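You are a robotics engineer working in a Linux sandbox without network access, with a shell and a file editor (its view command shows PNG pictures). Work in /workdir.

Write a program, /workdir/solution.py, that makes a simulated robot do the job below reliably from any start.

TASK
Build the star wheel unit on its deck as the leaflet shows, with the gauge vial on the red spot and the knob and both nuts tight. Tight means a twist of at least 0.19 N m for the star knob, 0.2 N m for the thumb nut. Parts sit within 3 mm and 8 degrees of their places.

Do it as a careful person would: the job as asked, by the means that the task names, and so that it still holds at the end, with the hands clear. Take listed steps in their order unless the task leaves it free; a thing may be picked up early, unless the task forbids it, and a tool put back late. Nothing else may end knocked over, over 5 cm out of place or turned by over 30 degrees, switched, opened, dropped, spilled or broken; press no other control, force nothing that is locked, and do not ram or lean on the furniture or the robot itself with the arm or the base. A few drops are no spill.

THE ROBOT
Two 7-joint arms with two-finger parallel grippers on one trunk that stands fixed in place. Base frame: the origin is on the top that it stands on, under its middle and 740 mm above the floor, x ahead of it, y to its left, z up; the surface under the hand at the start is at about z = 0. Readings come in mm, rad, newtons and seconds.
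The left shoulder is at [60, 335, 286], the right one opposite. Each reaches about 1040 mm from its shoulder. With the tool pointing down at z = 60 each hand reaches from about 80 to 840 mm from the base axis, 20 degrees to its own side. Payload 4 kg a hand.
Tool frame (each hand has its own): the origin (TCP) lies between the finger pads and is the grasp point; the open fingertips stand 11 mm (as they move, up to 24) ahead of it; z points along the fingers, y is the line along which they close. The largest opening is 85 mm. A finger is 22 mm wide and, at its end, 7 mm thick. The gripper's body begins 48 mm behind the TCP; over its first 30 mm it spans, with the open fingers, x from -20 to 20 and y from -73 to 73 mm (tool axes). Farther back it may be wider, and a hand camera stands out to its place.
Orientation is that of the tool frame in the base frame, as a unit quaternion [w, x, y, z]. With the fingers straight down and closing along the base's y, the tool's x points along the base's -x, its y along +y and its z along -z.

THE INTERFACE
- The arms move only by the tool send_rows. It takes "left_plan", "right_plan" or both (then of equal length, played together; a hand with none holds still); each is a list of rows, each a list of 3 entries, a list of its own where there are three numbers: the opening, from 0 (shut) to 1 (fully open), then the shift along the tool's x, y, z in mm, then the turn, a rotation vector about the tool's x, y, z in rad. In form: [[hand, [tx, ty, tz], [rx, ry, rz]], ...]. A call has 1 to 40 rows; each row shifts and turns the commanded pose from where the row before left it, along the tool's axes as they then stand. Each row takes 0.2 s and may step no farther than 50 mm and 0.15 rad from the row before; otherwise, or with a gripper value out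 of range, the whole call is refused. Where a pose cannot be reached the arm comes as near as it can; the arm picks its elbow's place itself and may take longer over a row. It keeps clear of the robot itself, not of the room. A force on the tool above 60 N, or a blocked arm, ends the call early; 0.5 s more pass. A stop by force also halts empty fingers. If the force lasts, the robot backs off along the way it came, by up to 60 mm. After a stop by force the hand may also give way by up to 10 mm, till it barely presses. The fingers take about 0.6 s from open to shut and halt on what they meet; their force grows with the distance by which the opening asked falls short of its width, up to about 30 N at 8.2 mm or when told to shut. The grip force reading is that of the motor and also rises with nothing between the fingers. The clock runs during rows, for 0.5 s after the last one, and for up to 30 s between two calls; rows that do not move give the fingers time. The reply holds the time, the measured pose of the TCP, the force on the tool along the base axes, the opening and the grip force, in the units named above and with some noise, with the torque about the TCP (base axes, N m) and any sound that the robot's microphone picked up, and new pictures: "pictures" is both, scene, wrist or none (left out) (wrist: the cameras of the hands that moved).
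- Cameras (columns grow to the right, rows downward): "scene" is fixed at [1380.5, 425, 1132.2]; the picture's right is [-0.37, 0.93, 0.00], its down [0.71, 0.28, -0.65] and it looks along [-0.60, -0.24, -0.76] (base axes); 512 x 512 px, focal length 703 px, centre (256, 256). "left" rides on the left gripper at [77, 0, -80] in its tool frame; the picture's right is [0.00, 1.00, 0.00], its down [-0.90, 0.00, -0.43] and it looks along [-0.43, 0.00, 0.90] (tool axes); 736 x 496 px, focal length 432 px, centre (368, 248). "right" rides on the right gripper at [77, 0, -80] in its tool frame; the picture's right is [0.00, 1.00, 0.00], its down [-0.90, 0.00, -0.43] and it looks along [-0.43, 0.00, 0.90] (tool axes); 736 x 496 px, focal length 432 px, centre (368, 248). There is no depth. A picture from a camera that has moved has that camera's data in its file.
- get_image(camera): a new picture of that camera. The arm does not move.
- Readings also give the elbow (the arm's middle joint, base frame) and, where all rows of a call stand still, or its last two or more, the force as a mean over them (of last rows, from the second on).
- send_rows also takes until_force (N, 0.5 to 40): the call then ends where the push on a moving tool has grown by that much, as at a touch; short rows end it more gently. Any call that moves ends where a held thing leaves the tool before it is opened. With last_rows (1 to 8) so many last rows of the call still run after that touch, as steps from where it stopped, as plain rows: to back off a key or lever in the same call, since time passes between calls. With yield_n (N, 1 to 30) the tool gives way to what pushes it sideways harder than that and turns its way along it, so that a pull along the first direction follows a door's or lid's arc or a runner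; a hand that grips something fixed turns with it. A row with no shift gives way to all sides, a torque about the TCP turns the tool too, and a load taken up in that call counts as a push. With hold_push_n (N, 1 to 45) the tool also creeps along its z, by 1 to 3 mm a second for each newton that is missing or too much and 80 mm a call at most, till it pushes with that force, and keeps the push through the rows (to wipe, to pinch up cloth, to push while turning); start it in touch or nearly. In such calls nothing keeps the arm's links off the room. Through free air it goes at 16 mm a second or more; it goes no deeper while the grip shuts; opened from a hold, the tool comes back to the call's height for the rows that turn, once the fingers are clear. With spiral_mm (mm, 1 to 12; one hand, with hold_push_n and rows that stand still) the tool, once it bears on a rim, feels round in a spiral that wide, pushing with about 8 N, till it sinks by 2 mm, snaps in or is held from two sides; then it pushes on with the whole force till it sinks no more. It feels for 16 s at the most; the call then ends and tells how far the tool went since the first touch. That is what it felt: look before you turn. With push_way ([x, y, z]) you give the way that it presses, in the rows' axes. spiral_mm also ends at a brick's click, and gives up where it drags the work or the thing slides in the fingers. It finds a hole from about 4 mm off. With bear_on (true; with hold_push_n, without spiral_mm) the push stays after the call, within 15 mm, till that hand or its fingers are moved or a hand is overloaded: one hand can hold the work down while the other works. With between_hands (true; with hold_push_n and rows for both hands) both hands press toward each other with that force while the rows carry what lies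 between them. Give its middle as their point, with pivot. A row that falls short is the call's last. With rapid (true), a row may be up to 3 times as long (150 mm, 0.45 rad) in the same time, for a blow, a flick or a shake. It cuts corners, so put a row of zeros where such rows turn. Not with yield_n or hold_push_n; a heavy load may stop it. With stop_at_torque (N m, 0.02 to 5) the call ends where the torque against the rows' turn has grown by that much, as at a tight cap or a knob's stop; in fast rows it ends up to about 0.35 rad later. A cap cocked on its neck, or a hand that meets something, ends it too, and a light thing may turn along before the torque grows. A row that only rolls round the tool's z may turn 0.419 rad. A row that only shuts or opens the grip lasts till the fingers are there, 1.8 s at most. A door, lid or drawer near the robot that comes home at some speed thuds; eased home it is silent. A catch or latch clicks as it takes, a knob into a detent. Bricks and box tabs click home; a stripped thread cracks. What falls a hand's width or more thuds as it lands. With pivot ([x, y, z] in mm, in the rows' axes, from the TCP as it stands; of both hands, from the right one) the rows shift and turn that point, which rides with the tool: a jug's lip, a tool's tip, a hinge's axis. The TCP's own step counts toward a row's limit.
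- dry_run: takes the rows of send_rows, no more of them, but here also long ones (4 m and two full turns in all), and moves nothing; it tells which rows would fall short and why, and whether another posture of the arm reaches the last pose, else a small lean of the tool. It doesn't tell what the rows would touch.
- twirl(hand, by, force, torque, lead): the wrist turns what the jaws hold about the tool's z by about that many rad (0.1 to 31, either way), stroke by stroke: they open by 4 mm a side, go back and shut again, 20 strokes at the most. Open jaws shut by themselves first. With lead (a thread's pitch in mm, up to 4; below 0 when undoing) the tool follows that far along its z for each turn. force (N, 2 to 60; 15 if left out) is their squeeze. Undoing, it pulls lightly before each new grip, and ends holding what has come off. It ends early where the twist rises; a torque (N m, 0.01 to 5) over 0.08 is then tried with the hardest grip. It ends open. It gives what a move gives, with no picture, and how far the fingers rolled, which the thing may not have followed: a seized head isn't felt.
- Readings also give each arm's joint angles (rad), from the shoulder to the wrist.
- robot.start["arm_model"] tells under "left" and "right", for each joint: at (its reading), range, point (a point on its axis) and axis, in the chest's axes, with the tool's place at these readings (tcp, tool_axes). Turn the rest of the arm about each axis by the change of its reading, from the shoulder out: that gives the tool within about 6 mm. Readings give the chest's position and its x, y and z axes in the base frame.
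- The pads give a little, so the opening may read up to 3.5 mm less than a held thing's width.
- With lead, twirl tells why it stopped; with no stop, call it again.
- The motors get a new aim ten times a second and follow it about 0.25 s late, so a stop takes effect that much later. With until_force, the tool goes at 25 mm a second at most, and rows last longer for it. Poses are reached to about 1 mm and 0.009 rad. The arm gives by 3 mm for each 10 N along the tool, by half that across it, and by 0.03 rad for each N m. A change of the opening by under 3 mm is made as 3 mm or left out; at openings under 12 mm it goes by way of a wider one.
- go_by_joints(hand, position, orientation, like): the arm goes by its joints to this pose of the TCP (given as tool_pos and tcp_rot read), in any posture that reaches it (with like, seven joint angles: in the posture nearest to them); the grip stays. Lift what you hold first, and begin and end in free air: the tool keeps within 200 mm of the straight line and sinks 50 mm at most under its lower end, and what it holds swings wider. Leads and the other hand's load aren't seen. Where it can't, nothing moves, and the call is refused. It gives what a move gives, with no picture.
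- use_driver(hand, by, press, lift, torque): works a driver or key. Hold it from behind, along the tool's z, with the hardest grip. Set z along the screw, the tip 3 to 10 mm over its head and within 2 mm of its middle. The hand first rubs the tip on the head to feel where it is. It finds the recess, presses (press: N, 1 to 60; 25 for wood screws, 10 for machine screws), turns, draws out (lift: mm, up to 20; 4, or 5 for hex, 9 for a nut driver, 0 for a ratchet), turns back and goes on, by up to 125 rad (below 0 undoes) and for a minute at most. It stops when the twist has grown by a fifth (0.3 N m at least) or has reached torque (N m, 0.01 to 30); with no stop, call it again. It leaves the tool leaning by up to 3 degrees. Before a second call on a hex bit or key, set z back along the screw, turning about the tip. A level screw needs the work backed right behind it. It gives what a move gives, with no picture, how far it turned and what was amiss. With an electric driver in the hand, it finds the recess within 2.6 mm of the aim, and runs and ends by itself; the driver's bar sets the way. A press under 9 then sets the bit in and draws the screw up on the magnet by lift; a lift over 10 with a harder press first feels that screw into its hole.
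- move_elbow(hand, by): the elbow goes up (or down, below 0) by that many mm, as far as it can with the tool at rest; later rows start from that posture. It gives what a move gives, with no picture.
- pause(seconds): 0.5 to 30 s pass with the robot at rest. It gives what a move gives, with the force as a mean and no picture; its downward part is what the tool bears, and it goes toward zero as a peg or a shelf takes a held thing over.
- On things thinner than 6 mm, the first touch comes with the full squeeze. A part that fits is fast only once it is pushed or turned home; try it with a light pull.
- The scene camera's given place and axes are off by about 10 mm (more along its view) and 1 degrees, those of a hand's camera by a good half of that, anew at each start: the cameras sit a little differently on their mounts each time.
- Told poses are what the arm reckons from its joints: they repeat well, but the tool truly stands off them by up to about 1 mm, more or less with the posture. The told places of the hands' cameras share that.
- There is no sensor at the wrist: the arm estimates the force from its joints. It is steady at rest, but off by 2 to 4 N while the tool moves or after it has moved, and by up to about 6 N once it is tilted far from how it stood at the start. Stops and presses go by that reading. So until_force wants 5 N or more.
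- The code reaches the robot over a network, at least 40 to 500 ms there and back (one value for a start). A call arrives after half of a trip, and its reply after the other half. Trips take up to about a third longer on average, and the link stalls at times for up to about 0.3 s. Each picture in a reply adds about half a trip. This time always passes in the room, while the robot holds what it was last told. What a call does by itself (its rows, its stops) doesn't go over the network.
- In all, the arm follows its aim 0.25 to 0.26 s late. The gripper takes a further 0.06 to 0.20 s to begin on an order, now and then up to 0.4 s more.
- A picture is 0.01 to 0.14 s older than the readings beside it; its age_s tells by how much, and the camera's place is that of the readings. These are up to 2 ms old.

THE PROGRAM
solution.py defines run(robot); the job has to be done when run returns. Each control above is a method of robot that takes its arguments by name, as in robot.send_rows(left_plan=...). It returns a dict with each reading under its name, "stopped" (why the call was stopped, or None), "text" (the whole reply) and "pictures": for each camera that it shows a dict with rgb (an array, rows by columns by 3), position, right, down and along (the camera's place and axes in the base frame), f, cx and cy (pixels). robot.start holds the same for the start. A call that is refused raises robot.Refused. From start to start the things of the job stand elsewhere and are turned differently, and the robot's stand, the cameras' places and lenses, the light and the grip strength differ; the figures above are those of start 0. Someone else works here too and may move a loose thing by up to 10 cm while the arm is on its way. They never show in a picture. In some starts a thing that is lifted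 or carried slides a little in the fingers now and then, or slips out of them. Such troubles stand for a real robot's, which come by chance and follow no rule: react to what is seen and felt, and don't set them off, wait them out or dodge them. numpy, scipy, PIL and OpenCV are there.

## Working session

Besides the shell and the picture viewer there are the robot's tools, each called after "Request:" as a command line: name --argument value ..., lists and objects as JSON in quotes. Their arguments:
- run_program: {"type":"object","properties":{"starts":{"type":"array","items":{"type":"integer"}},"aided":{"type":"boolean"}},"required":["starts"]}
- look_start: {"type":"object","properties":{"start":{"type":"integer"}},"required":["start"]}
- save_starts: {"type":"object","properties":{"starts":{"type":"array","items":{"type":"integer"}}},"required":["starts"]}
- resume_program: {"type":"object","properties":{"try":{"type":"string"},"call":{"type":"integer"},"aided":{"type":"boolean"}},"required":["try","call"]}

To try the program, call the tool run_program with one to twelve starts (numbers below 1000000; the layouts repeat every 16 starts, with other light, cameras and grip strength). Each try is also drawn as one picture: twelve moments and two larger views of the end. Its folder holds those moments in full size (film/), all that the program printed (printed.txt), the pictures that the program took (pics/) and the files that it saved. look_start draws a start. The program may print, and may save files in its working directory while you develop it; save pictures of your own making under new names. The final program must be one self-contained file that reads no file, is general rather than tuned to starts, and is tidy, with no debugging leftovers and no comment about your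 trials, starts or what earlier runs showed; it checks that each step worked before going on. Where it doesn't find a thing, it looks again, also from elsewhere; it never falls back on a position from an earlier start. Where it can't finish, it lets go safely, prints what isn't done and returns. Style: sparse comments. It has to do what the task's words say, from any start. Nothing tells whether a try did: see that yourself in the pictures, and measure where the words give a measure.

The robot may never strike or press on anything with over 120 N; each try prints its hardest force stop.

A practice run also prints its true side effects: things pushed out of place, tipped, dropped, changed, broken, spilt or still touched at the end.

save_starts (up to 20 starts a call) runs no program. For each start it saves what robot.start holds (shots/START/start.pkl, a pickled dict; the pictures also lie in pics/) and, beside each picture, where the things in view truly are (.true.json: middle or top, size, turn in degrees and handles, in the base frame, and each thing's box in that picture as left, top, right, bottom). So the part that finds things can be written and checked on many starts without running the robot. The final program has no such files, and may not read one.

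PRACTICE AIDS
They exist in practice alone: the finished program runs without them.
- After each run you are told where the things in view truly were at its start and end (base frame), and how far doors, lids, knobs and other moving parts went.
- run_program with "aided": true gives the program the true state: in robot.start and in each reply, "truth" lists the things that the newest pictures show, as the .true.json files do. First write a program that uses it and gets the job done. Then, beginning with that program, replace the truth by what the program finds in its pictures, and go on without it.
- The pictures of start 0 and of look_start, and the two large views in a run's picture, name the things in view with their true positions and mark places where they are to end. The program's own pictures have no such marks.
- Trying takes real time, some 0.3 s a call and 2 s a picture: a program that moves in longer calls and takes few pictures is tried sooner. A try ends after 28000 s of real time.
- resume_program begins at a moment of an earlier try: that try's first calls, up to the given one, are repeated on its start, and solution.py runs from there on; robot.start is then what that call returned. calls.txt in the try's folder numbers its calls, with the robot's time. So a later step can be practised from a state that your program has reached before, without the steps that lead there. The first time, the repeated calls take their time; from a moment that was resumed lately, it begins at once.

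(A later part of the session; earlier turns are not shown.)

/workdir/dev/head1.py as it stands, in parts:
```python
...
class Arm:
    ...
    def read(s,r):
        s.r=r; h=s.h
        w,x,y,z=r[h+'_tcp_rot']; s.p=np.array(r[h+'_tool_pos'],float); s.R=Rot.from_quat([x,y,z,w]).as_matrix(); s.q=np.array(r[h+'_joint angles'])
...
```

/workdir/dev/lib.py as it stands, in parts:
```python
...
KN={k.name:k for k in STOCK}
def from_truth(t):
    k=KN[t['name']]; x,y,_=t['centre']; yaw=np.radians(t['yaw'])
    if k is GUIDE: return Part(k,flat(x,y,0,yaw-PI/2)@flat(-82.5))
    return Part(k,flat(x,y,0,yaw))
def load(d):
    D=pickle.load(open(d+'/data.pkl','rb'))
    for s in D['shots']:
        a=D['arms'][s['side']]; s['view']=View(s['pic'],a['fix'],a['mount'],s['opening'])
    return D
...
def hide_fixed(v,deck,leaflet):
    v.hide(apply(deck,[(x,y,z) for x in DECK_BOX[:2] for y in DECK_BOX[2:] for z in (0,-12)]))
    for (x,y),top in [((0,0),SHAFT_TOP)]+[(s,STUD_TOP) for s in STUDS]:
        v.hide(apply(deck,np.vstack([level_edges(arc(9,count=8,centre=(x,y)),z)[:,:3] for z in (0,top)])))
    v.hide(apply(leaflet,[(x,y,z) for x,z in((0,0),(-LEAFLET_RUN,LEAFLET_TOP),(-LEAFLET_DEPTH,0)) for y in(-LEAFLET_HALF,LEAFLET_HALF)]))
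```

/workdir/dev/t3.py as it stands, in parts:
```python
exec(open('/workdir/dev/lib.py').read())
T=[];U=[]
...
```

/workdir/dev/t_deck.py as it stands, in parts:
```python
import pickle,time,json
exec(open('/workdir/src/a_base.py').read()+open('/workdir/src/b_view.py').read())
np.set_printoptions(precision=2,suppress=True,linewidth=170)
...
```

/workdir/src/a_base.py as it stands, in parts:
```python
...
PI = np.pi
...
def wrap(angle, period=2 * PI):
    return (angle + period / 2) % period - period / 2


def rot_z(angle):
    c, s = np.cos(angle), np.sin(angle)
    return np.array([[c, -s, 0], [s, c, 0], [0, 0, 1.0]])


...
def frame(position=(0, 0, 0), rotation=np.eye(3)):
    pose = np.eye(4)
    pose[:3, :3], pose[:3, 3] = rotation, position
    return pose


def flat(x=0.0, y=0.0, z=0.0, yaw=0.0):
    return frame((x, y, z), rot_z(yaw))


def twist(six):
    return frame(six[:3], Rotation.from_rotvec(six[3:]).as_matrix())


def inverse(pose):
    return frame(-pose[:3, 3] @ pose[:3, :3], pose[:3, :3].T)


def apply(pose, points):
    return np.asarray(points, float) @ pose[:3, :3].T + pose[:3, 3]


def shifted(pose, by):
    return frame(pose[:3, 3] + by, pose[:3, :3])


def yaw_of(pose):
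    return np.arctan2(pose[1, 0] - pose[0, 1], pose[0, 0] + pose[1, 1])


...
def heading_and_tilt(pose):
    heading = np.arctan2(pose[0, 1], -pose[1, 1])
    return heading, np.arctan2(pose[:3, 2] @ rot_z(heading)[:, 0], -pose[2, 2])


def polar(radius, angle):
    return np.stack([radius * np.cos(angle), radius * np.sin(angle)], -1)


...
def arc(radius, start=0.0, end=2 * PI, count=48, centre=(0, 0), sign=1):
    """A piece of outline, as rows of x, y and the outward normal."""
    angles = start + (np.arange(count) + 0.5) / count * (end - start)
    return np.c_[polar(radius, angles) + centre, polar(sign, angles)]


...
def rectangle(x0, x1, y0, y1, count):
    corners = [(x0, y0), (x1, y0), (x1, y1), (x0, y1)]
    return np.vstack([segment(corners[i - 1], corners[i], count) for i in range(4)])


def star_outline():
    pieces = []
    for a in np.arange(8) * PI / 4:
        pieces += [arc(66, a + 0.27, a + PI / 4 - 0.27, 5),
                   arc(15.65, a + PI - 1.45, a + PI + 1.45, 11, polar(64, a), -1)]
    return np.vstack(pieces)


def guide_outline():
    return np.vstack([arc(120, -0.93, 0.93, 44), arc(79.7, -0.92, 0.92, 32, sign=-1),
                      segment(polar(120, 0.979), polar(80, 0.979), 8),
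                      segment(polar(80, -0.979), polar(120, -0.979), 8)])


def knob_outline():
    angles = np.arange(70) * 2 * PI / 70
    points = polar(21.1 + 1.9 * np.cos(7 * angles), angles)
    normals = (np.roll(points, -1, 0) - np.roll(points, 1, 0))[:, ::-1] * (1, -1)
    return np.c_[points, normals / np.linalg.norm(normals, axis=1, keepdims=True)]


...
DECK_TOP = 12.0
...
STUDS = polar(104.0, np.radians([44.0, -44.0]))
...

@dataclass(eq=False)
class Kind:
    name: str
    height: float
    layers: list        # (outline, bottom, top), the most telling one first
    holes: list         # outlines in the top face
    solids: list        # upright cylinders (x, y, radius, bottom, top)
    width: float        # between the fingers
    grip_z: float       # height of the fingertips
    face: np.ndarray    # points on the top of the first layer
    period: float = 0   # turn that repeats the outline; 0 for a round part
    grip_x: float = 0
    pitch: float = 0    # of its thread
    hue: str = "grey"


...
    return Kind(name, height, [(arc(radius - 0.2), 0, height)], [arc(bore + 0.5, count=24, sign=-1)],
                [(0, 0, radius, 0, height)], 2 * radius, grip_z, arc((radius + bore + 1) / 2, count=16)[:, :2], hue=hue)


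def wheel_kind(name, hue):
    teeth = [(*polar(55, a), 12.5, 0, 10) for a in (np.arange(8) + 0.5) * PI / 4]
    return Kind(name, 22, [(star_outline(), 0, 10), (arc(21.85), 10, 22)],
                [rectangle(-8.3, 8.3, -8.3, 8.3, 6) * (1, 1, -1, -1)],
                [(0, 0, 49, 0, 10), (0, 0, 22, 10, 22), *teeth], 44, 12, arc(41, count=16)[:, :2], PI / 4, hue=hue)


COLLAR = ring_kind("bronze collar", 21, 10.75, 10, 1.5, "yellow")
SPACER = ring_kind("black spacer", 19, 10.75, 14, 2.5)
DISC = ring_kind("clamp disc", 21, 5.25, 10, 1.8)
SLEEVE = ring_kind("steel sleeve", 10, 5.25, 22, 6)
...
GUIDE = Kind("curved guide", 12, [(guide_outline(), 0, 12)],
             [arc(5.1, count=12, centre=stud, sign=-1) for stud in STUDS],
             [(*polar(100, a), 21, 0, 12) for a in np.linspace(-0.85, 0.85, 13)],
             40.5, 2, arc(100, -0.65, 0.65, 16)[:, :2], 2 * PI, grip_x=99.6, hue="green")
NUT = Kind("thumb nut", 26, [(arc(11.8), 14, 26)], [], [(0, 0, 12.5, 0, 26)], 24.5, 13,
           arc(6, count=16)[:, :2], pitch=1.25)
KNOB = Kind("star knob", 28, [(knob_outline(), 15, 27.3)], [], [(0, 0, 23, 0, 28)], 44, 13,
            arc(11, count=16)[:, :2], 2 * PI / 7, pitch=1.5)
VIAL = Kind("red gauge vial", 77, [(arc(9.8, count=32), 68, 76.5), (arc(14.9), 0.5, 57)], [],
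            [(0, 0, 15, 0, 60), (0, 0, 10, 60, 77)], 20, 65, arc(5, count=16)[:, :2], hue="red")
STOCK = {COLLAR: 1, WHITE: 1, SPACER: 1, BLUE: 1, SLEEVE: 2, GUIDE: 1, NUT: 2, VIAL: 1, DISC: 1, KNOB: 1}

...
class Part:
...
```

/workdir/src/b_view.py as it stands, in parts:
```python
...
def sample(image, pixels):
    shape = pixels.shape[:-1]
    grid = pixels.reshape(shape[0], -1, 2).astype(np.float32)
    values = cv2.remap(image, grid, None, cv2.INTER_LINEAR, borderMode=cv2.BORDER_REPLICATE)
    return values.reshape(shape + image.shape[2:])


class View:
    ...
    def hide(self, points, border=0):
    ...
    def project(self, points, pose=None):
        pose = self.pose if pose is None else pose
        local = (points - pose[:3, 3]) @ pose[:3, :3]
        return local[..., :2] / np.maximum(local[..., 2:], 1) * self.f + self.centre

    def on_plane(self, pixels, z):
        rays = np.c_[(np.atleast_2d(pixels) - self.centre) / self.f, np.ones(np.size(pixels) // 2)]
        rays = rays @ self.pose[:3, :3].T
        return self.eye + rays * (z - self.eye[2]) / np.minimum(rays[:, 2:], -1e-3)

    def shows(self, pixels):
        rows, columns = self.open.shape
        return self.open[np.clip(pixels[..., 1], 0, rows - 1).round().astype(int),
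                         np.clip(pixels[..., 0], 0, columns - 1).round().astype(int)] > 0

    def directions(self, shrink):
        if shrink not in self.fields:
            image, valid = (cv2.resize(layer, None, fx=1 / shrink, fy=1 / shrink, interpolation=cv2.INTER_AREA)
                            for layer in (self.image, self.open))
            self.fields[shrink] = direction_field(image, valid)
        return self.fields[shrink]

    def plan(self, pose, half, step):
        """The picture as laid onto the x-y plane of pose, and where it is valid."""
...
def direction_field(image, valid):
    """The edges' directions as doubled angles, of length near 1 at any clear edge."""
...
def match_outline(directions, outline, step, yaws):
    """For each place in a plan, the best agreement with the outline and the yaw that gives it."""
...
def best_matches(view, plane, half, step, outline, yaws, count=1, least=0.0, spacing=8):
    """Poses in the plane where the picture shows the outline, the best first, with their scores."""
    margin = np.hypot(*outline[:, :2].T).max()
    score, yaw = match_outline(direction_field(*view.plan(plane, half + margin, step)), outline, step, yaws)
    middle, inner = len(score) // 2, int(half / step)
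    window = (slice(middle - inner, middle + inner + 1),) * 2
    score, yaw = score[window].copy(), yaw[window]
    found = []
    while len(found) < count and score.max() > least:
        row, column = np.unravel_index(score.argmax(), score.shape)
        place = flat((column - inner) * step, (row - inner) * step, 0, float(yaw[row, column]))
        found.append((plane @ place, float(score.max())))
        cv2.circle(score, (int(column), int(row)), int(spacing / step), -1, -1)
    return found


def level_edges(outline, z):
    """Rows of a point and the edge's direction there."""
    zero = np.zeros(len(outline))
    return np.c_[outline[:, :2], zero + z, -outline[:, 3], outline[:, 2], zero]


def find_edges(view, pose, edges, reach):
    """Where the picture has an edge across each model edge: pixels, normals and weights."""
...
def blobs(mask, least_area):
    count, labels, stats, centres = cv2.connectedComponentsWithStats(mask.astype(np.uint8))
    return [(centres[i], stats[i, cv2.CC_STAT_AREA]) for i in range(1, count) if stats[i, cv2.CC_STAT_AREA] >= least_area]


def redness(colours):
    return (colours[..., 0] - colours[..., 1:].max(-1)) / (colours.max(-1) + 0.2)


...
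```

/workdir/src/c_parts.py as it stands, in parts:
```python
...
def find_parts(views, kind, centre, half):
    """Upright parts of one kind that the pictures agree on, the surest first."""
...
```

View /tmp/m.png

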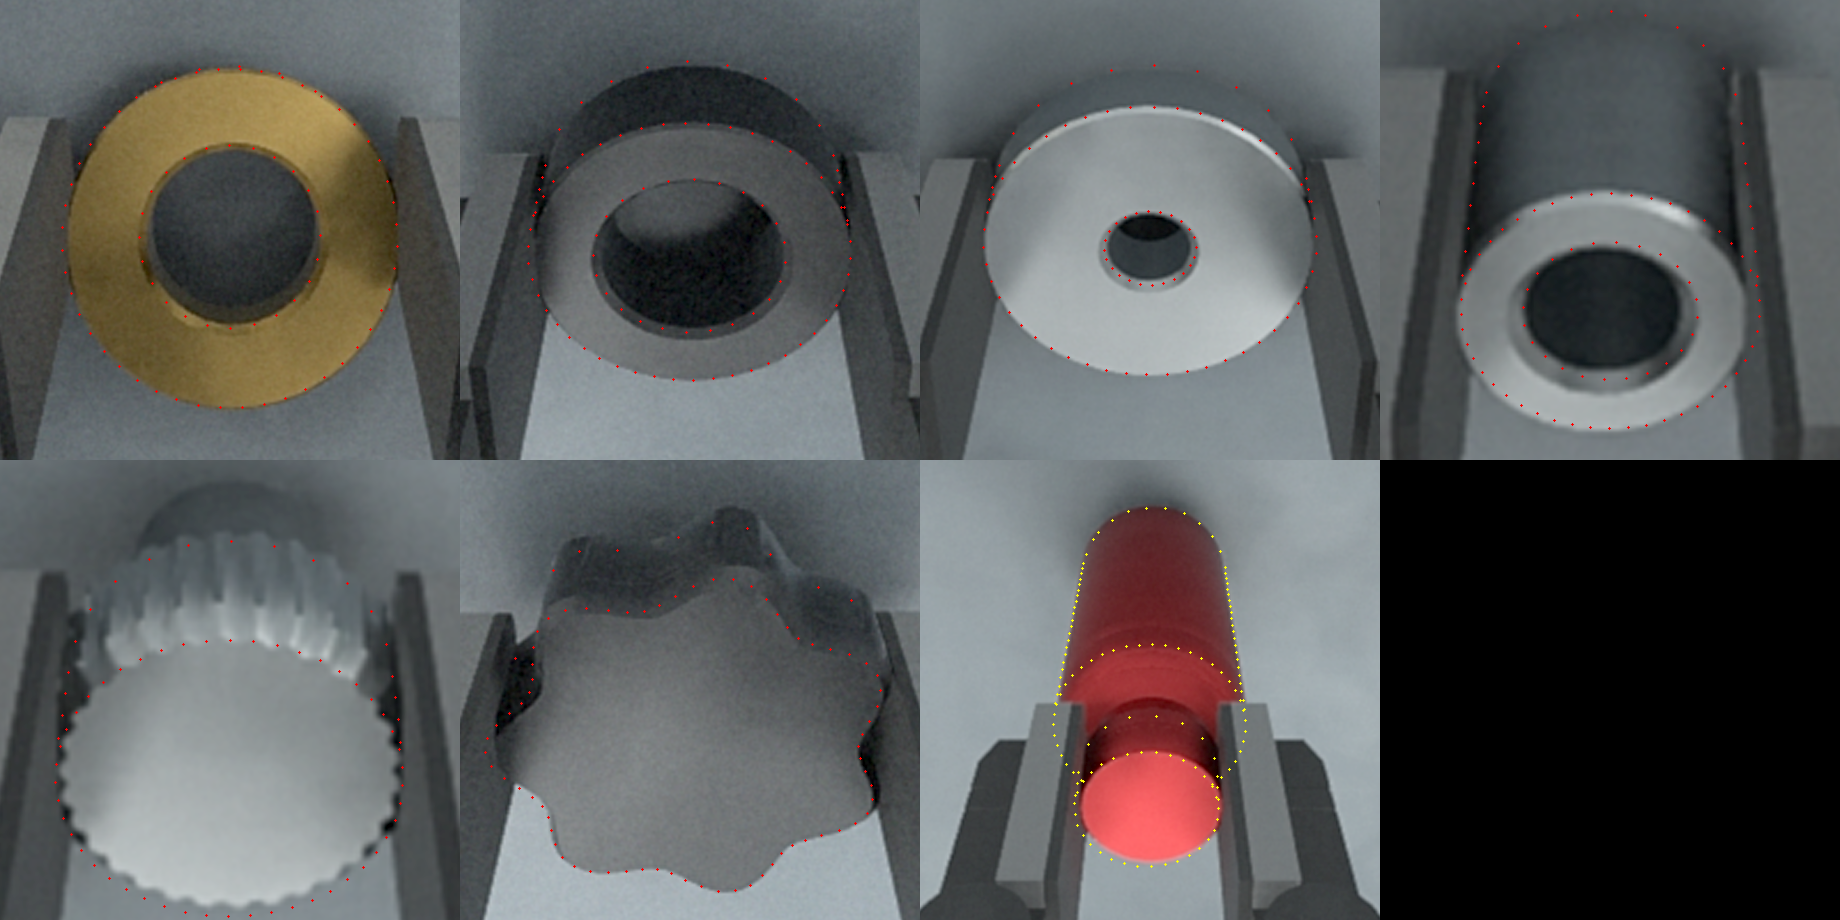

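```bash
cd /workdir; cat > dev/t_dims.py <<'E'
exec(open('/workdir/dev/lib.py').read())
S={}
for d in sorted(glob.glob('/workdir/runs/01[012356]_*')):
    D=load(d)
    for s in D['shots']:
        w=s['tag'].split()[0]
        if w not in('hover','gripped'): continue
        k=KN[s['tag'][len(w)+1:]]; v=s['view']
        if k in(WHITE,BLUE,GUIDE): continue
        P=find_parts([v],k,s['part'][:3,3],6)
        if P and P[0].info[1]>.25 and P[0].info[0]>.6: S.setdefault(k,[]).append((v,P[0].pose))
def kn(dr): o=knob_outline(); o[:,:2]+=o[:,2:]*dr; return o
G={COLLAR:[('top',arc(20.8),10,0),('hole',arc(10.8,sign=-1),9,0),('bot',arc(20.8),.3,1)],
SPACER:[('top',arc(18.8),14,0),('hole',arc(10.8,sign=-1),13,0),('bot',arc(18.8),.3,1)],
DISC:[('top',arc(20.8),10,0),('hole',arc(5.3,sign=-1),9,0),('bot',arc(20.8),.3,1)],
SLEEVE:[('top',arc(9.8),22,0),('hole',arc(5.3,sign=-1),21,0),('bot',arc(9.8),.3,1)],
NUT:[('top',arc(11.2),26,0),('head',arc(12.2),12.5,1),('stem',arc(9),.3,2)],
KNOB:[('top',kn(0),28,0),('head',kn(.8),14,1)],
VIAL:[('top',arc(9.4),77,0),('cap',arc(10),65,1),('body',arc(15),57,1),('bot',arc(14.8),.5,1)]}
for k,groups in G.items():
    L=S[k]; n=len(L); x=np.zeros(2*len(groups)+3*n)
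    def ed(gi,x):
        o=groups[gi][1].copy(); o[:,:2]+=o[:,2:]*x[2*gi]; return level_edges(o,groups[gi][2]+x[2*gi+1])
    def ps(i,x): q=x[2*len(groups)+3*i:][:3]; return L[i][1]@flat(q[0],q[1],0,q[2]*.05*(k is KNOB))
    for reach in (5,3.5,2.5,2):
        F=[]
        for i,(v,p) in enumerate(L):
            eye=apply(inverse(p),v.eye)
            for gi,g in enumerate(groups):
                e=ed(gi,x); px,ac,w,_=find_edges(v,ps(i,x),e,reach)
                if g[3]:
                    to=eye[:2]-e[:,:2]; w=w*((to*g[1][:,2:]).sum(1)>(.8 if g[3]==2 else .2)*np.linalg.norm(to,axis=1))*(np.hypot(*eye[:2])>45)
                F.append((i,gi,px,ac,w))
        def err(x): return np.concatenate([((L[i][0].project(apply(ps(i,x),ed(gi,x)[:,:3]))-px)*ac).sum(1)*w for i,gi,px,ac,w in F]+[x[1:2*len(groups):2]*np.r_[10,np.ones(len(groups)-1)*1.5],x*.05])
        x=least_squares(err,x,loss='cauchy',f_scale=.5,max_nfev=6).x
    print(k.name,n,[(g[0],'r %.2f'%(np.hypot(*ed(gi,x)[:,:2].T).mean()),'z %.2f'%(g[2]+x[2*gi+1]),'n %d'%sum(f[4].sum() for f in F if f[1]==gi)) for gi,g in enumerate(groups)],flush=True)
E
time python3 dev/t_dims.py
```

```text
bronze collar 17 [('top', 'r 20.61', 'z 10.00', 'n 815'), ('hole', 'r 10.75', 'z 9.06', 'n 764'), ('bot', 'r 21.08', 'z 0.41', 'n 18')]
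black spacer 17 [('top', 'r 18.86', 'z 13.99', 'n 789'), ('hole', 'r 10.99', 'z 12.94', 'n 784'), ('bot', 'r 18.76', 'z 1.11', 'n 271')]
clamp disc 14 [('top', 'r 20.79', 'z 10.00', 'n 672'), ('hole', 'r 5.26', 'z 9.35', 'n 672'), ('bot', 'r 20.84', 'z 1.10', 'n 132')]
steel sleeve 34 [('top', 'r 9.86', 'z 22.00', 'n 1631'), ('hole', 'r 5.22', 'z 21.34', 'n 1631'), ('bot', 'r 9.89', 'z 1.10', 'n 444')]
thumb nut 28 [('top', 'r 11.36', 'z 26.00', 'n 1317'), ('head', 'r 12.67', 'z 15.23', 'n 431'), ('stem', 'r 7.71', 'z -0.64', 'n 208')]
star knob 14 [('top', 'r 20.27', 'z 30.71', 'n 895'), ('head', 'r 21.25', 'z 16.34', 'n 285')]
red gauge vial 15 [('top', 'r 9.66', 'z 74.82', 'n 682'), ('cap', 'r 9.27', 'z 61.87', 'n 130'), ('body', 'r 15.58', 'z 56.93', 'n 99'), ('bot', 'r 15.11', 'z -1.14', 'n 119')]
real	0m37.543s
user	0m51.679s
sys	0m1.196s
```

```bash
cd /workdir; python3 - <<'E'
p='/workdir/src/a_base.py'; s=open(p).read()
a=s.index("@dataclass(eq=False)\nclass Kind:"); b=s.index("STOCK = ")
s=s[:a]+'''@dataclass(eq=False)
class Kind:
    name: str
    height: float
    layers: list        # (top outline, bottom, top, how much wider below), the most telling one first
    holes: list         # outlines in the top face
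    solids: list        # upright cylinders (x, y, radius, bottom, top)
    face: np.ndarray    # points on the top of the first layer
    width: float        # between the fingers
    grip_z: float       # height of the fingertips
    grip_x: float = 0
    hue: str = "grey"
    period: float = 0   # turn that repeats the outline; 0 for a round part
    pitch: float = 0    # of its thread


def circle(radius):
    return arc(radius, count=16)[:, :2]


def ring_kind(name, radius, bore, height, grip_z, hue="grey"):
    return Kind(name, height, [(arc(radius - 0.2), 0.7, height, 0.1)], [arc(bore + 0.05, count=24, sign=-1)],
                [(0, 0, radius, 0, height)], circle((radius + bore + 1) / 2), 2 * radius, grip_z, hue=hue)


def wheel_kind(name, hue):
    teeth = [(*polar(55, a), 12.5, 0, 10) for a in (np.arange(8) + 0.5) * PI / 4]
    return Kind(name, 22, [(star_outline(), 0, 10, 0), (arc(21.85), 10, 22, 0.1)],
                [rectangle(-8.3, 8.3, -8.3, 8.3, 6) * (1, 1, -1, -1)],
                [(0, 0, 49, 0, 10), (0, 0, 22, 10, 22), *teeth], circle(41), 44, 12, hue=hue, period=PI / 4)


COLLAR = ring_kind("bronze collar", 21, 10.75, 10, 1.8, "yellow")
SPACER = ring_kind("black spacer", 19, 10.75, 14, 2.5)
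DISC = ring_kind("clamp disc", 21, 5.25, 10, 1.8)
SLEEVE = ring_kind("steel sleeve", 10, 5.25, 22, 6)
WHITE = wheel_kind("white star wheel", "grey")
BLUE = wheel_kind("blue star wheel", "blue")
GUIDE = Kind("curved guide", 12, [(guide_outline(), 0, 12, 0)],
             [arc(5.1, count=16, centre=stud, sign=-1) for stud in STUDS],
             [(*polar(100, a), 21, 0, 12) for a in np.linspace(-0.85, 0.85, 13)],
             arc(100, -0.65, 0.65, 16)[:, :2], 40.5, 2, grip_x=99.6, hue="green", period=2 * PI)
NUT = Kind("thumb nut", 26, [(arc(11.35), 14.5, 26, 1.1), (arc(8, count=24), 0.3, 14, 0)], [],
           [(0, 0, 12.5, 14, 26), (0, 0, 8, 0, 14)], circle(6), 24.5, 13, pitch=1.25)
KNOB = Kind("star knob", 28, [(knob_outline(), 15, 28, 0.7), (arc(10, count=24), 0.3, 14, 0)], [],
            [(0, 0, 23, 14, 28), (0, 0, 11, 0, 14)], circle(11), 45, 13, period=2 * PI / 7, pitch=1.5)
VIAL = Kind("red gauge vial", 77, [(arc(9.5, count=32), 65, 77, 0.4), (arc(15), 0.3, 57, 0)], [],
            [(0, 0, 15, 0, 60), (0, 0, 10, 60, 77)], circle(5), 20, 65, hue="red")
'''+s[b:]
s=s.replace("polar(21.1 + 1.9 * np.cos(7 * angles), angles)","polar(20.7 + 1.9 * np.cos(7 * angles), angles)")
s=s.replace("STOCK = {COLLAR: 1, WHITE: 1, SPACER: 1, BLUE: 1, SLEEVE: 2, GUIDE: 1, NUT: 2, VIAL: 1, DISC: 1, KNOB: 1}",
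"STOCK = {BLUE: 1, WHITE: 1, GUIDE: 1, VIAL: 1, COLLAR: 1, KNOB: 1, DISC: 1, SPACER: 1, SLEEVE: 2, NUT: 2}")
open(p,'w').write(s)
p='/workdir/src/b_view.py'; s=open(p).read()
s=s.replace('''    score, yaw = match_outline(direction_field(*view.plan(plane, half + margin, step)), outline, step, yaws)
    middle, inner''','''    image, valid = view.plan(plane, half + margin, step)
    if not valid.any():
        return []
    left, top, columns, rows = cv2.boundingRect(valid)
    shown = np.s_[top:top + rows, left:left + columns]
    score, yaw = np.zeros((2, *valid.shape), np.float32)
    score[shown], yaw[shown] = match_outline(direction_field(image[shown], valid[shown]), outline, step, yaws)
    middle, inner''')
open(p,'w').write(s)
E
cat > src/c_parts.py <<'E'

# ---------------------------------------------------------------- finding the parts

ON_BENCH = (4, 4, 0.05, 0.0005, 0.0005, 0.08)


def hidden_by(cylinders, points, eye):
    """Whether the upright cylinders stand between each point and the eye."""
    rays = eye - points
    rays /= np.linalg.norm(rays, axis=1, keepdims=True)
    x, y, z = (points[:, None] + rays[:, None] * np.arange(2.0, 110, 3)[:, None]).T[..., None]
    cx, cy, radius, bottom, top = np.array(cylinders, float).T
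    return (((x - cx) ** 2 + (y - cy) ** 2 < radius ** 2) & (z > bottom) & (z < top)).any((0, 2))


def hole_edges(kind):
    return np.vstack([level_edges(hole, kind.height - 0.6) for hole in kind.holes] or [np.zeros((0, 6))])


def visible_edges(kind, pose, eye):
    """The edges of a part that can be seen from eye, in the part's frame."""
    eye = apply(inverse(pose), eye)
    rows = [hole_edges(kind)]
    for outline, bottom, top, flare in kind.layers:
        facing = ((eye[:2] - outline[:, :2]) * outline[:, 2:]).sum(1) > 0
        wide = np.c_[outline[:, :2] + flare * outline[:, 2:], outline[:, 2:]]
        rows += [level_edges(outline[facing | (eye[2] > top)], top),
                 level_edges(wide[facing | (eye[2] < bottom)][::2], bottom)]
        radii = np.hypot(*wide[:, :2].T)
        if np.ptp(radii) < 0.01 and np.hypot(*eye[:2]) > 2 * radii[0]:
            for side in (-1, 1):
                angle = np.arctan2(eye[1], eye[0]) + side * np.arccos(radii[0] / np.hypot(*eye[:2]))
                rows.append([(*polar(radii[0], angle), z, 0, 0, 1) for z in np.arange(bottom + 2, top - 1, 2.5)])
    edges = np.vstack(rows)
    return edges[~hidden_by(np.array(kind.solids) + (0, 0, -2, 0.8, -0.8), edges[:, :3], eye)]


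def edge_agreement(view, poses, edges, shrink=1):
    """For each of many poses, how well the edges follow those of the picture, shrunk so many times."""
    cosine, sine = view.directions(shrink)
    pixels, ahead = (view.project(points @ poses[:, :3, :3].transpose(0, 2, 1) + poses[:, None, :3, 3])
                     for points in (edges[:, :3], edges[:, :3] + 0.1 * edges[:, 3:]))
    angles = 2 * np.arctan2(*(ahead - pixels).T[::-1]).T
    pixels = (pixels + 0.5) / shrink - 0.5
    return -(sample(cosine, pixels) * np.cos(angles) + sample(sine, pixels) * np.sin(angles)).mean(1)


def fit_part(views, kind, pose, spread=ON_BENCH, axes=None, reaches=(2.5, 1.5, 1.0), blockers=(), edges=None):
    """Draws the part's edges onto those in the pictures; gives the pose and the share of edges that agree.

    The pose may change by about spread (three shifts, three turns) along the frame axes.
    """
    axes = pose if axes is None else axes
    local, x = inverse(axes) @ pose, np.zeros(6)

    def moved(x):
        return axes @ twist(x * spread) @ local

    def misses(x):
        now = moved(x)
        return np.concatenate([((view.project(apply(now, points)) - pixels) * across).sum(1) / blur
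                               for view, points, pixels, across, blur in found])

    for reach in reaches:
        found, weights, count, now = [], [], 0, moved(x)
        for view in views:
            shown = visible_edges(kind, now, view.eye) if edges is None else edges
            if len(blockers) and len(shown):
                shown = shown[~hidden_by(blockers, apply(now, shown[:, :3]), view.eye)]
            if len(shown):
                scale = view.f / np.linalg.norm(apply(now, (kind.grip_x, 0, kind.height)) - view.eye)
                pixels, across, weight, seen = find_edges(view, now, shown, max(2, reach * scale))
                found.append((view, shown[:, :3], pixels, across, max(1, 0.4 * scale)))
                weights.append(weight)
                count += seen.sum()
        if count < 15:
            return pose, 0.0
        weights = np.concatenate(weights)
        x = least_squares(lambda x: np.r_[misses(x) * weights, 0.6 * x], x, loss="cauchy", f_scale=0.5, max_nfev=12).x
    return moved(x), weights[np.abs(misses(x)) < 0.75].sum() / count


def hue_at(view, kind, pose):
    pixels = view.project(apply(pose, np.c_[kind.face, np.full(len(kind.face), kind.layers[0][2])]))
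    pixels = pixels[view.shows(pixels)]
    if len(pixels) < 3:
        return None
    colour = np.median(sample(view.image, pixels[None])[0], 0) / view.grey
    red, green, blue = colour / (colour.max() + 0.15)
    tints = {"red": red - max(green, blue) - 0.1, "green": green - max(red, blue), "blue": blue - max(red, green),
             "yellow": min(red, green) - blue, "grey": 0.11}
    return max(tints, key=tints.get)


def turn_to_holes(views, kind, pose):
    """Settles the turn that the outline of a wheel or of the guide leaves open, by its holes."""
    if kind not in (WHITE, BLUE, GUIDE):
        return pose
    turns = np.linspace(-0.15, 0.15, 61) if kind is GUIDE else (0, PI / 4)
    poses = np.array([pose @ flat(yaw=turn) for turn in turns])
    return poses[np.argmax(sum(edge_agreement(view, poses, hole_edges(kind), view.shrink_for(pose[:3, 3], 0.7))
                               for view in views))]


def sightings(view, kind, centre, half, count=6):
    """Where within half of centre one picture seems to show an upright part of this kind, with scores."""
    if kind is VIAL:
        found = []
        shifts = np.mgrid[-16:16.1:1.0, -16:16.1:1.0, 0:1].reshape(3, -1).T
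        for pixel, _ in blobs((redness(view.image / view.grey) > 0.25) & (view.open > 0), 150):
            guess = flat(*view.on_plane(pixel, centre[2] + 45)[0, :2], centre[2])
            if np.abs(guess[:2, 3] - centre[:2]).max() < half + 16:
                poses = np.array([shifted(guess, shift) for shift in shifts])
                scores = edge_agreement(view, poses, visible_edges(kind, guess, view.eye), view.shrink_for(guess[:3, 3], 0.7))
                found.append((poses[scores.argmax()], scores.max()))
        return found
    outline, _, top, _ = kind.layers[0]
    size = np.hypot(*outline[:, :2].T).max()
    step = 1.0 if size < 30 else 2.0 if size < 100 else 3.0
    if top == kind.height:
        outline = np.vstack([outline, *kind.holes])
    yaws = np.linspace(0, kind.period, 1 + int(kind.period * min(size, 85) / step / 1.4), endpoint=False)
    found = best_matches(view, flat(*centre[:2], centre[2] + top), half, step, outline - (kind.grip_x, 0, 0, 0), yaws, count, 0.2)
    found = [(pose @ flat(-kind.grip_x, 0, -top), score) for pose, score in found]
    return [(pose, score) for pose, score in found if hue_at(view, kind, pose) == kind.hue]


def in_sight(view, kind, pose):
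    """The share of the part's top outline that lies open to view."""
    outline, _, top, _ = kind.layers[0]
    return view.shows(view.project(apply(pose, level_edges(outline, top)[:, :3]))).mean()


def rated(views, kind, pose):
    """The part fitted to the pictures, with a score from its outline and its holes that is near 1 at best."""
    pose, _ = fit_part(views, kind, pose, reaches=(2.5,))
    pose, share = fit_part(views, kind, turn_to_holes(views, kind, pose))
    outline, _, top, _ = kind.layers[0]
    agreements = []
    for edges in (level_edges(outline, top), hole_edges(kind)):
        seen = [(view, edges[view.shows(view.project(apply(pose, edges[:, :3])))]) for view in views if len(edges)]
        seen = [edge_agreement(view, pose[None], shown, view.shrink_for(pose[:3, 3], 0.7))[0]
                for view, shown in seen if len(shown) > 7]
        agreements += [np.mean(seen)] if seen else []
    return Part(kind, pose, (2 * min(agreements, default=0) + share) / 3)


def find_parts(views, kind, centre, half, exposed=0.7, guesses=()):
    """Upright parts of one kind that the pictures agree on, the surest first."""
    seen = sorted((item for view in views for item in sightings(view, kind, centre, half)), key=lambda item: -item[1])
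    parts = []
    for pose in [*guesses, *(pose for pose, score in seen[:12] if score > 0.6 * seen[0][1])]:
        point = apply(pose, (kind.grip_x, 0, 0))
        good = [view for view in views if in_sight(view, kind, pose) > exposed]
        if good and not any(np.linalg.norm(point - part.grip_point) < (6 if part.score > 0.6 else 1.5) for part in parts):
            parts.append(rated(good, kind, pose))
    distinct = []
    for part in sorted(parts, key=lambda part: -part.score):
        if all(np.linalg.norm(part.grip_point - other.grip_point) > kind.width - 2 for other in distinct):
            distinct.append(part)
    return distinct


def hide_cylinders(view, cylinders, pose=np.eye(4)):
    for x, y, radius, bottom, top in cylinders:
        rim = arc(radius + 2.5, count=12, centre=(x, y))
        view.hide(apply(pose, np.vstack([level_edges(rim, z)[:, :3] for z in (bottom, top)])))


class Hold:
    """A part between the fingers, followed by the edges that it showed when it was gripped."""

    def __init__(self, view, part):
        self.part, self.kind = part, part.kind
        aside = apply(inverse(view.tool), part.grip_point)[1]
        pose, _ = fit_part([view], self.kind, shifted(part.pose, -aside * view.tool[:3, 1] * (1, 1, 0)))
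        edges = visible_edges(self.kind, pose, view.eye)
        pixels, _, weight, _ = find_edges(view, pose, edges, 2.5)
        points = apply(pose, edges[:, :3])
        depth = (points - view.eye) @ view.pose[:3, 2:3]
        points += ((pixels - view.project(points)) * depth / view.f) @ view.pose[:3, :2].T
        self.edges = np.c_[apply(inverse(pose), points), edges[:, 3:]][weight > 0.6]
        self.pose = self.first = inverse(view.tool) @ pose
        pads = apply(pose, (self.kind.grip_x, 0, (self.kind.grip_z + self.kind.height) / 2))
        self.pads = inverse(pose) @ frame(pads, rot_z(heading_and_tilt(view.tool)[0]))

    def update(self, view, blockers=()):
        """Finds how the part lies in the fingers now, and gives the share of its edges that agree."""
        def fitted(pose, spread, reaches):
            spread = (spread, 0.3, spread, 0.005, 0.015 * spread, 0.015 * spread * (self.kind.period > 0))
            return fit_part([view], self.kind, pose, spread, pose @ self.pads, reaches, blockers, self.edges)

        before = view.tool @ self.pose
        pose, share = fitted(before, 0.25, (0.6, 0.6))
        if share < 0.85 and len(self.edges) > 15:
            axes = before @ self.pads
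            slides = np.mgrid[-9:9.1:1.0, -13:4.1:1.0, -0.42:0.43:0.03].reshape(3, -1).T
            poses = np.tile(np.eye(4), (len(slides), 1, 1))
            poses[:, [0, 2], 3] = slides[:, :2]
            poses[:, :3, :3] = Rotation.from_rotvec(slides[:, 2:] * (0, 1, 0)).as_matrix()
            poses = axes @ poses @ inverse(self.pads)
            scores = edge_agreement(view, poses, self.edges[::1 + len(self.edges) // 120], 3)
            scores -= 0.002 * np.linalg.norm(slides * (1, 1, 30), axis=1)
            for start in (before, poses[scores.argmax()]):
                other, other_share = fitted(start, 2.0, (1.5, 1.0, 0.6))
                if other_share > share + 0.08:
                    pose, share = other, other_share
        if share > 0.4:
            self.pose = inverse(view.tool) @ pose
        return share
E
python3 - <<'E'
p='/workdir/src/b_view.py'; s=open(p).read()
s=s.replace('''    def directions(self, shrink):''','''    def shrink_for(self, point, size):
        """How many times to shrink the picture for pixels of about that size at point."""
        return max(1, round(size * self.f / np.linalg.norm(point - self.eye)))

    def directions(self, shrink):''')
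open(p,'w').write(s)
E
cat > dev/t_find.py <<'E'
exec(open('/workdir/dev/lib.py').read())
import copy
for d in sorted(glob.glob('/workdir/runs/01[156]_*'))[int(sys.argv[1]):int(sys.argv[2])]:
    D=load(d); dk=D['arms']['left']['deck']; t0=time.time()
    V=[s['view'] for s in D['shots'] if s['tag']=='survey']
    for v in V: hide_fixed(v,dk,D['leaflet'])
    T=[from_truth(t) for t in D['truth'] if t['name'] in KN]; out=[]
    for k,n in STOCK.items():
        P=find_parts(V,k,apply(dk,(0,0,-DECK_TOP)),540)
        for p in P[:n]:
            t=min((t for t in T if t.kind is k),key=lambda t:np.linalg.norm(t.grip_point-p.grip_point))
            e=np.linalg.norm(t.grip_point-p.grip_point); ey=np.degrees(wrap(yaw_of(t.pose)-yaw_of(p.pose)+.227*(k is KNOB),k.period*(2 if k in(WHITE,BLUE) else 1))) if k.period else 0
            out.append('%s %.2f%s%s'%(k.name.split()[-1][:3],p.score,' ERR%.0f'%e if e>4 else '',' Y%.0f'%ey if abs(ey)>2 else ''))
            for v in V: hide_cylinders(v,k.solids,p.pose)
        if len(P)<n: out.append('MISSING '+k.name)
        if len(P)>n and P[n].score>.15: out.append('(%.2f)'%P[n].score)
    print(d[-7:],' '.join(out),'%.0fs'%(time.time()-t0),flush=True)
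E
export OMP_NUM_THREADS=1 OPENBLAS_NUM_THREADS=1; python3 dev/t_find.py 0 8 > /tmp/a.txt 2>&1 & python3 dev/t_find.py 8 16; wait; cat /tmp/a.txt
```

```text
start22 whe 0.89 whe 0.85 gui 0.95 via 0.80 col 0.98 kno 0.80 (0.36) dis 0.95 (0.33) spa 0.68 (0.40) sle 0.97 sle 0.94 (0.62) nut 0.87 nut 0.78 (0.53) 13s
start23 whe 0.91 whe 0.88 gui 0.89 ERR4 via 0.85 col 0.97 kno 0.77 (0.54) dis 0.95 (0.44) spa 0.65 (0.38) sle 0.96 sle 0.93 (0.62) nut 0.88 nut 0.86 (0.61) 13s
start25 whe 0.92 whe 0.90 gui 0.93 via 0.81 col 0.96 kno 0.80 (0.53) dis 0.91 (0.37) spa 0.58 (0.37) sle 0.96 sle 0.89 (0.64) nut 0.84 nut 0.78 (0.49) 13s
start26 whe 0.92 whe 0.91 gui 0.82 via 0.91 col 0.85 kno 0.67 (0.52) dis 0.75 (0.33) spa 0.68 (0.36) sle 0.97 ERR5 sle 0.97 (0.63) nut 0.87 nut 0.78 (0.60) 13s
start27 whe 0.93 whe 0.92 gui 0.97 via 0.86 (0.18) col 0.93 kno 0.81 (0.37) dis 0.96 (0.39) spa 0.68 (0.37) sle 0.97 sle 0.96 (0.63) nut 0.90 nut 0.84 (0.60) 13s
start28 whe 0.92 whe 0.89 gui 0.98 via 0.87 col 0.95 kno 0.72 (0.39) dis 0.95 (0.34) spa 0.74 (0.46) sle 0.96 sle 0.94 (0.62) nut 0.90 nut 0.84 (0.59) 15s
start29 whe 0.91 whe 0.89 gui 0.95 via 0.89 col 0.95 kno 0.74 (0.55) dis 0.96 spa 0.90 (0.37) sle 0.97 sle 0.93 (0.62) nut 0.80 nut 0.77 (0.52) 15s
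start30 whe 0.88 whe 0.87 gui 0.94 via 0.85 col 0.94 kno 0.79 (0.56) dis 0.92 (0.22) spa 0.70 (0.42) sle 0.92 sle 0.89 (0.61) nut 0.92 nut 0.91 (0.50) 14s
_start0 whe 0.93 whe 0.90 gui 0.96 via 0.82 col 0.82 kno 0.60 (0.34) dis 0.79 (0.35) spa 0.62 (0.46) sle 0.95 sle 0.88 (0.64) nut 0.83 nut 0.81 (0.48) 12s
_start8 whe 0.93 whe 0.87 gui 0.91 via 0.84 col 0.95 kno 0.71 (0.40) dis 0.95 (0.45) spa 0.73 (0.31) sle 0.95 sle 0.95 (0.67) nut 0.90 nut 0.90 (0.57) 14s
start17 whe 0.85 whe 0.85 gui 0.92 MISSING red gauge vial col 0.98 kno 0.77 (0.40) dis 0.81 (0.34) spa 0.83 (0.42) sle 0.94 sle 0.86 (0.61) nut 0.83 nut 0.80 (0.57) 14s
start18 whe 0.91 whe 0.91 gui 0.98 via 0.91 col 0.95 kno 0.80 (0.53) dis 0.82 (0.34) spa 0.84 (0.37) sle 0.96 sle 0.95 (0.65) nut 0.93 nut 0.84 (0.57) 16s
start19 whe 0.90 whe 0.89 gui 0.92 via 0.85 col 0.98 kno 0.75 (0.53) dis 0.87 (0.23) spa 0.82 (0.44) sle 0.95 sle 0.88 (0.63) nut 0.81 nut 0.69 (0.60) 15s
start20 whe 0.93 whe 0.90 gui 0.97 via 0.84 col 0.97 kno 0.70 (0.53) dis 0.97 (0.37) spa 0.70 (0.45) sle 0.89 sle 0.85 (0.65) nut 0.92 nut 0.85 (0.61) 15s
start21 whe 0.90 whe 0.86 gui 0.95 via 0.85 col 0.97 kno 0.80 (0.51) dis 0.84 (0.35) spa 0.71 (0.38) sle 0.95 sle 0.93 (0.59) nut 0.87 nut 0.80 15s
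start31 whe 0.93 whe 0.87 gui 0.98 via 0.85 col 0.94 kno 0.87 (0.39) dis 0.96 (0.42) spa 0.83 (0.41) sle 0.97 sle 0.95 (0.63) nut 0.93 nut 0.90 (0.59) 16s
```

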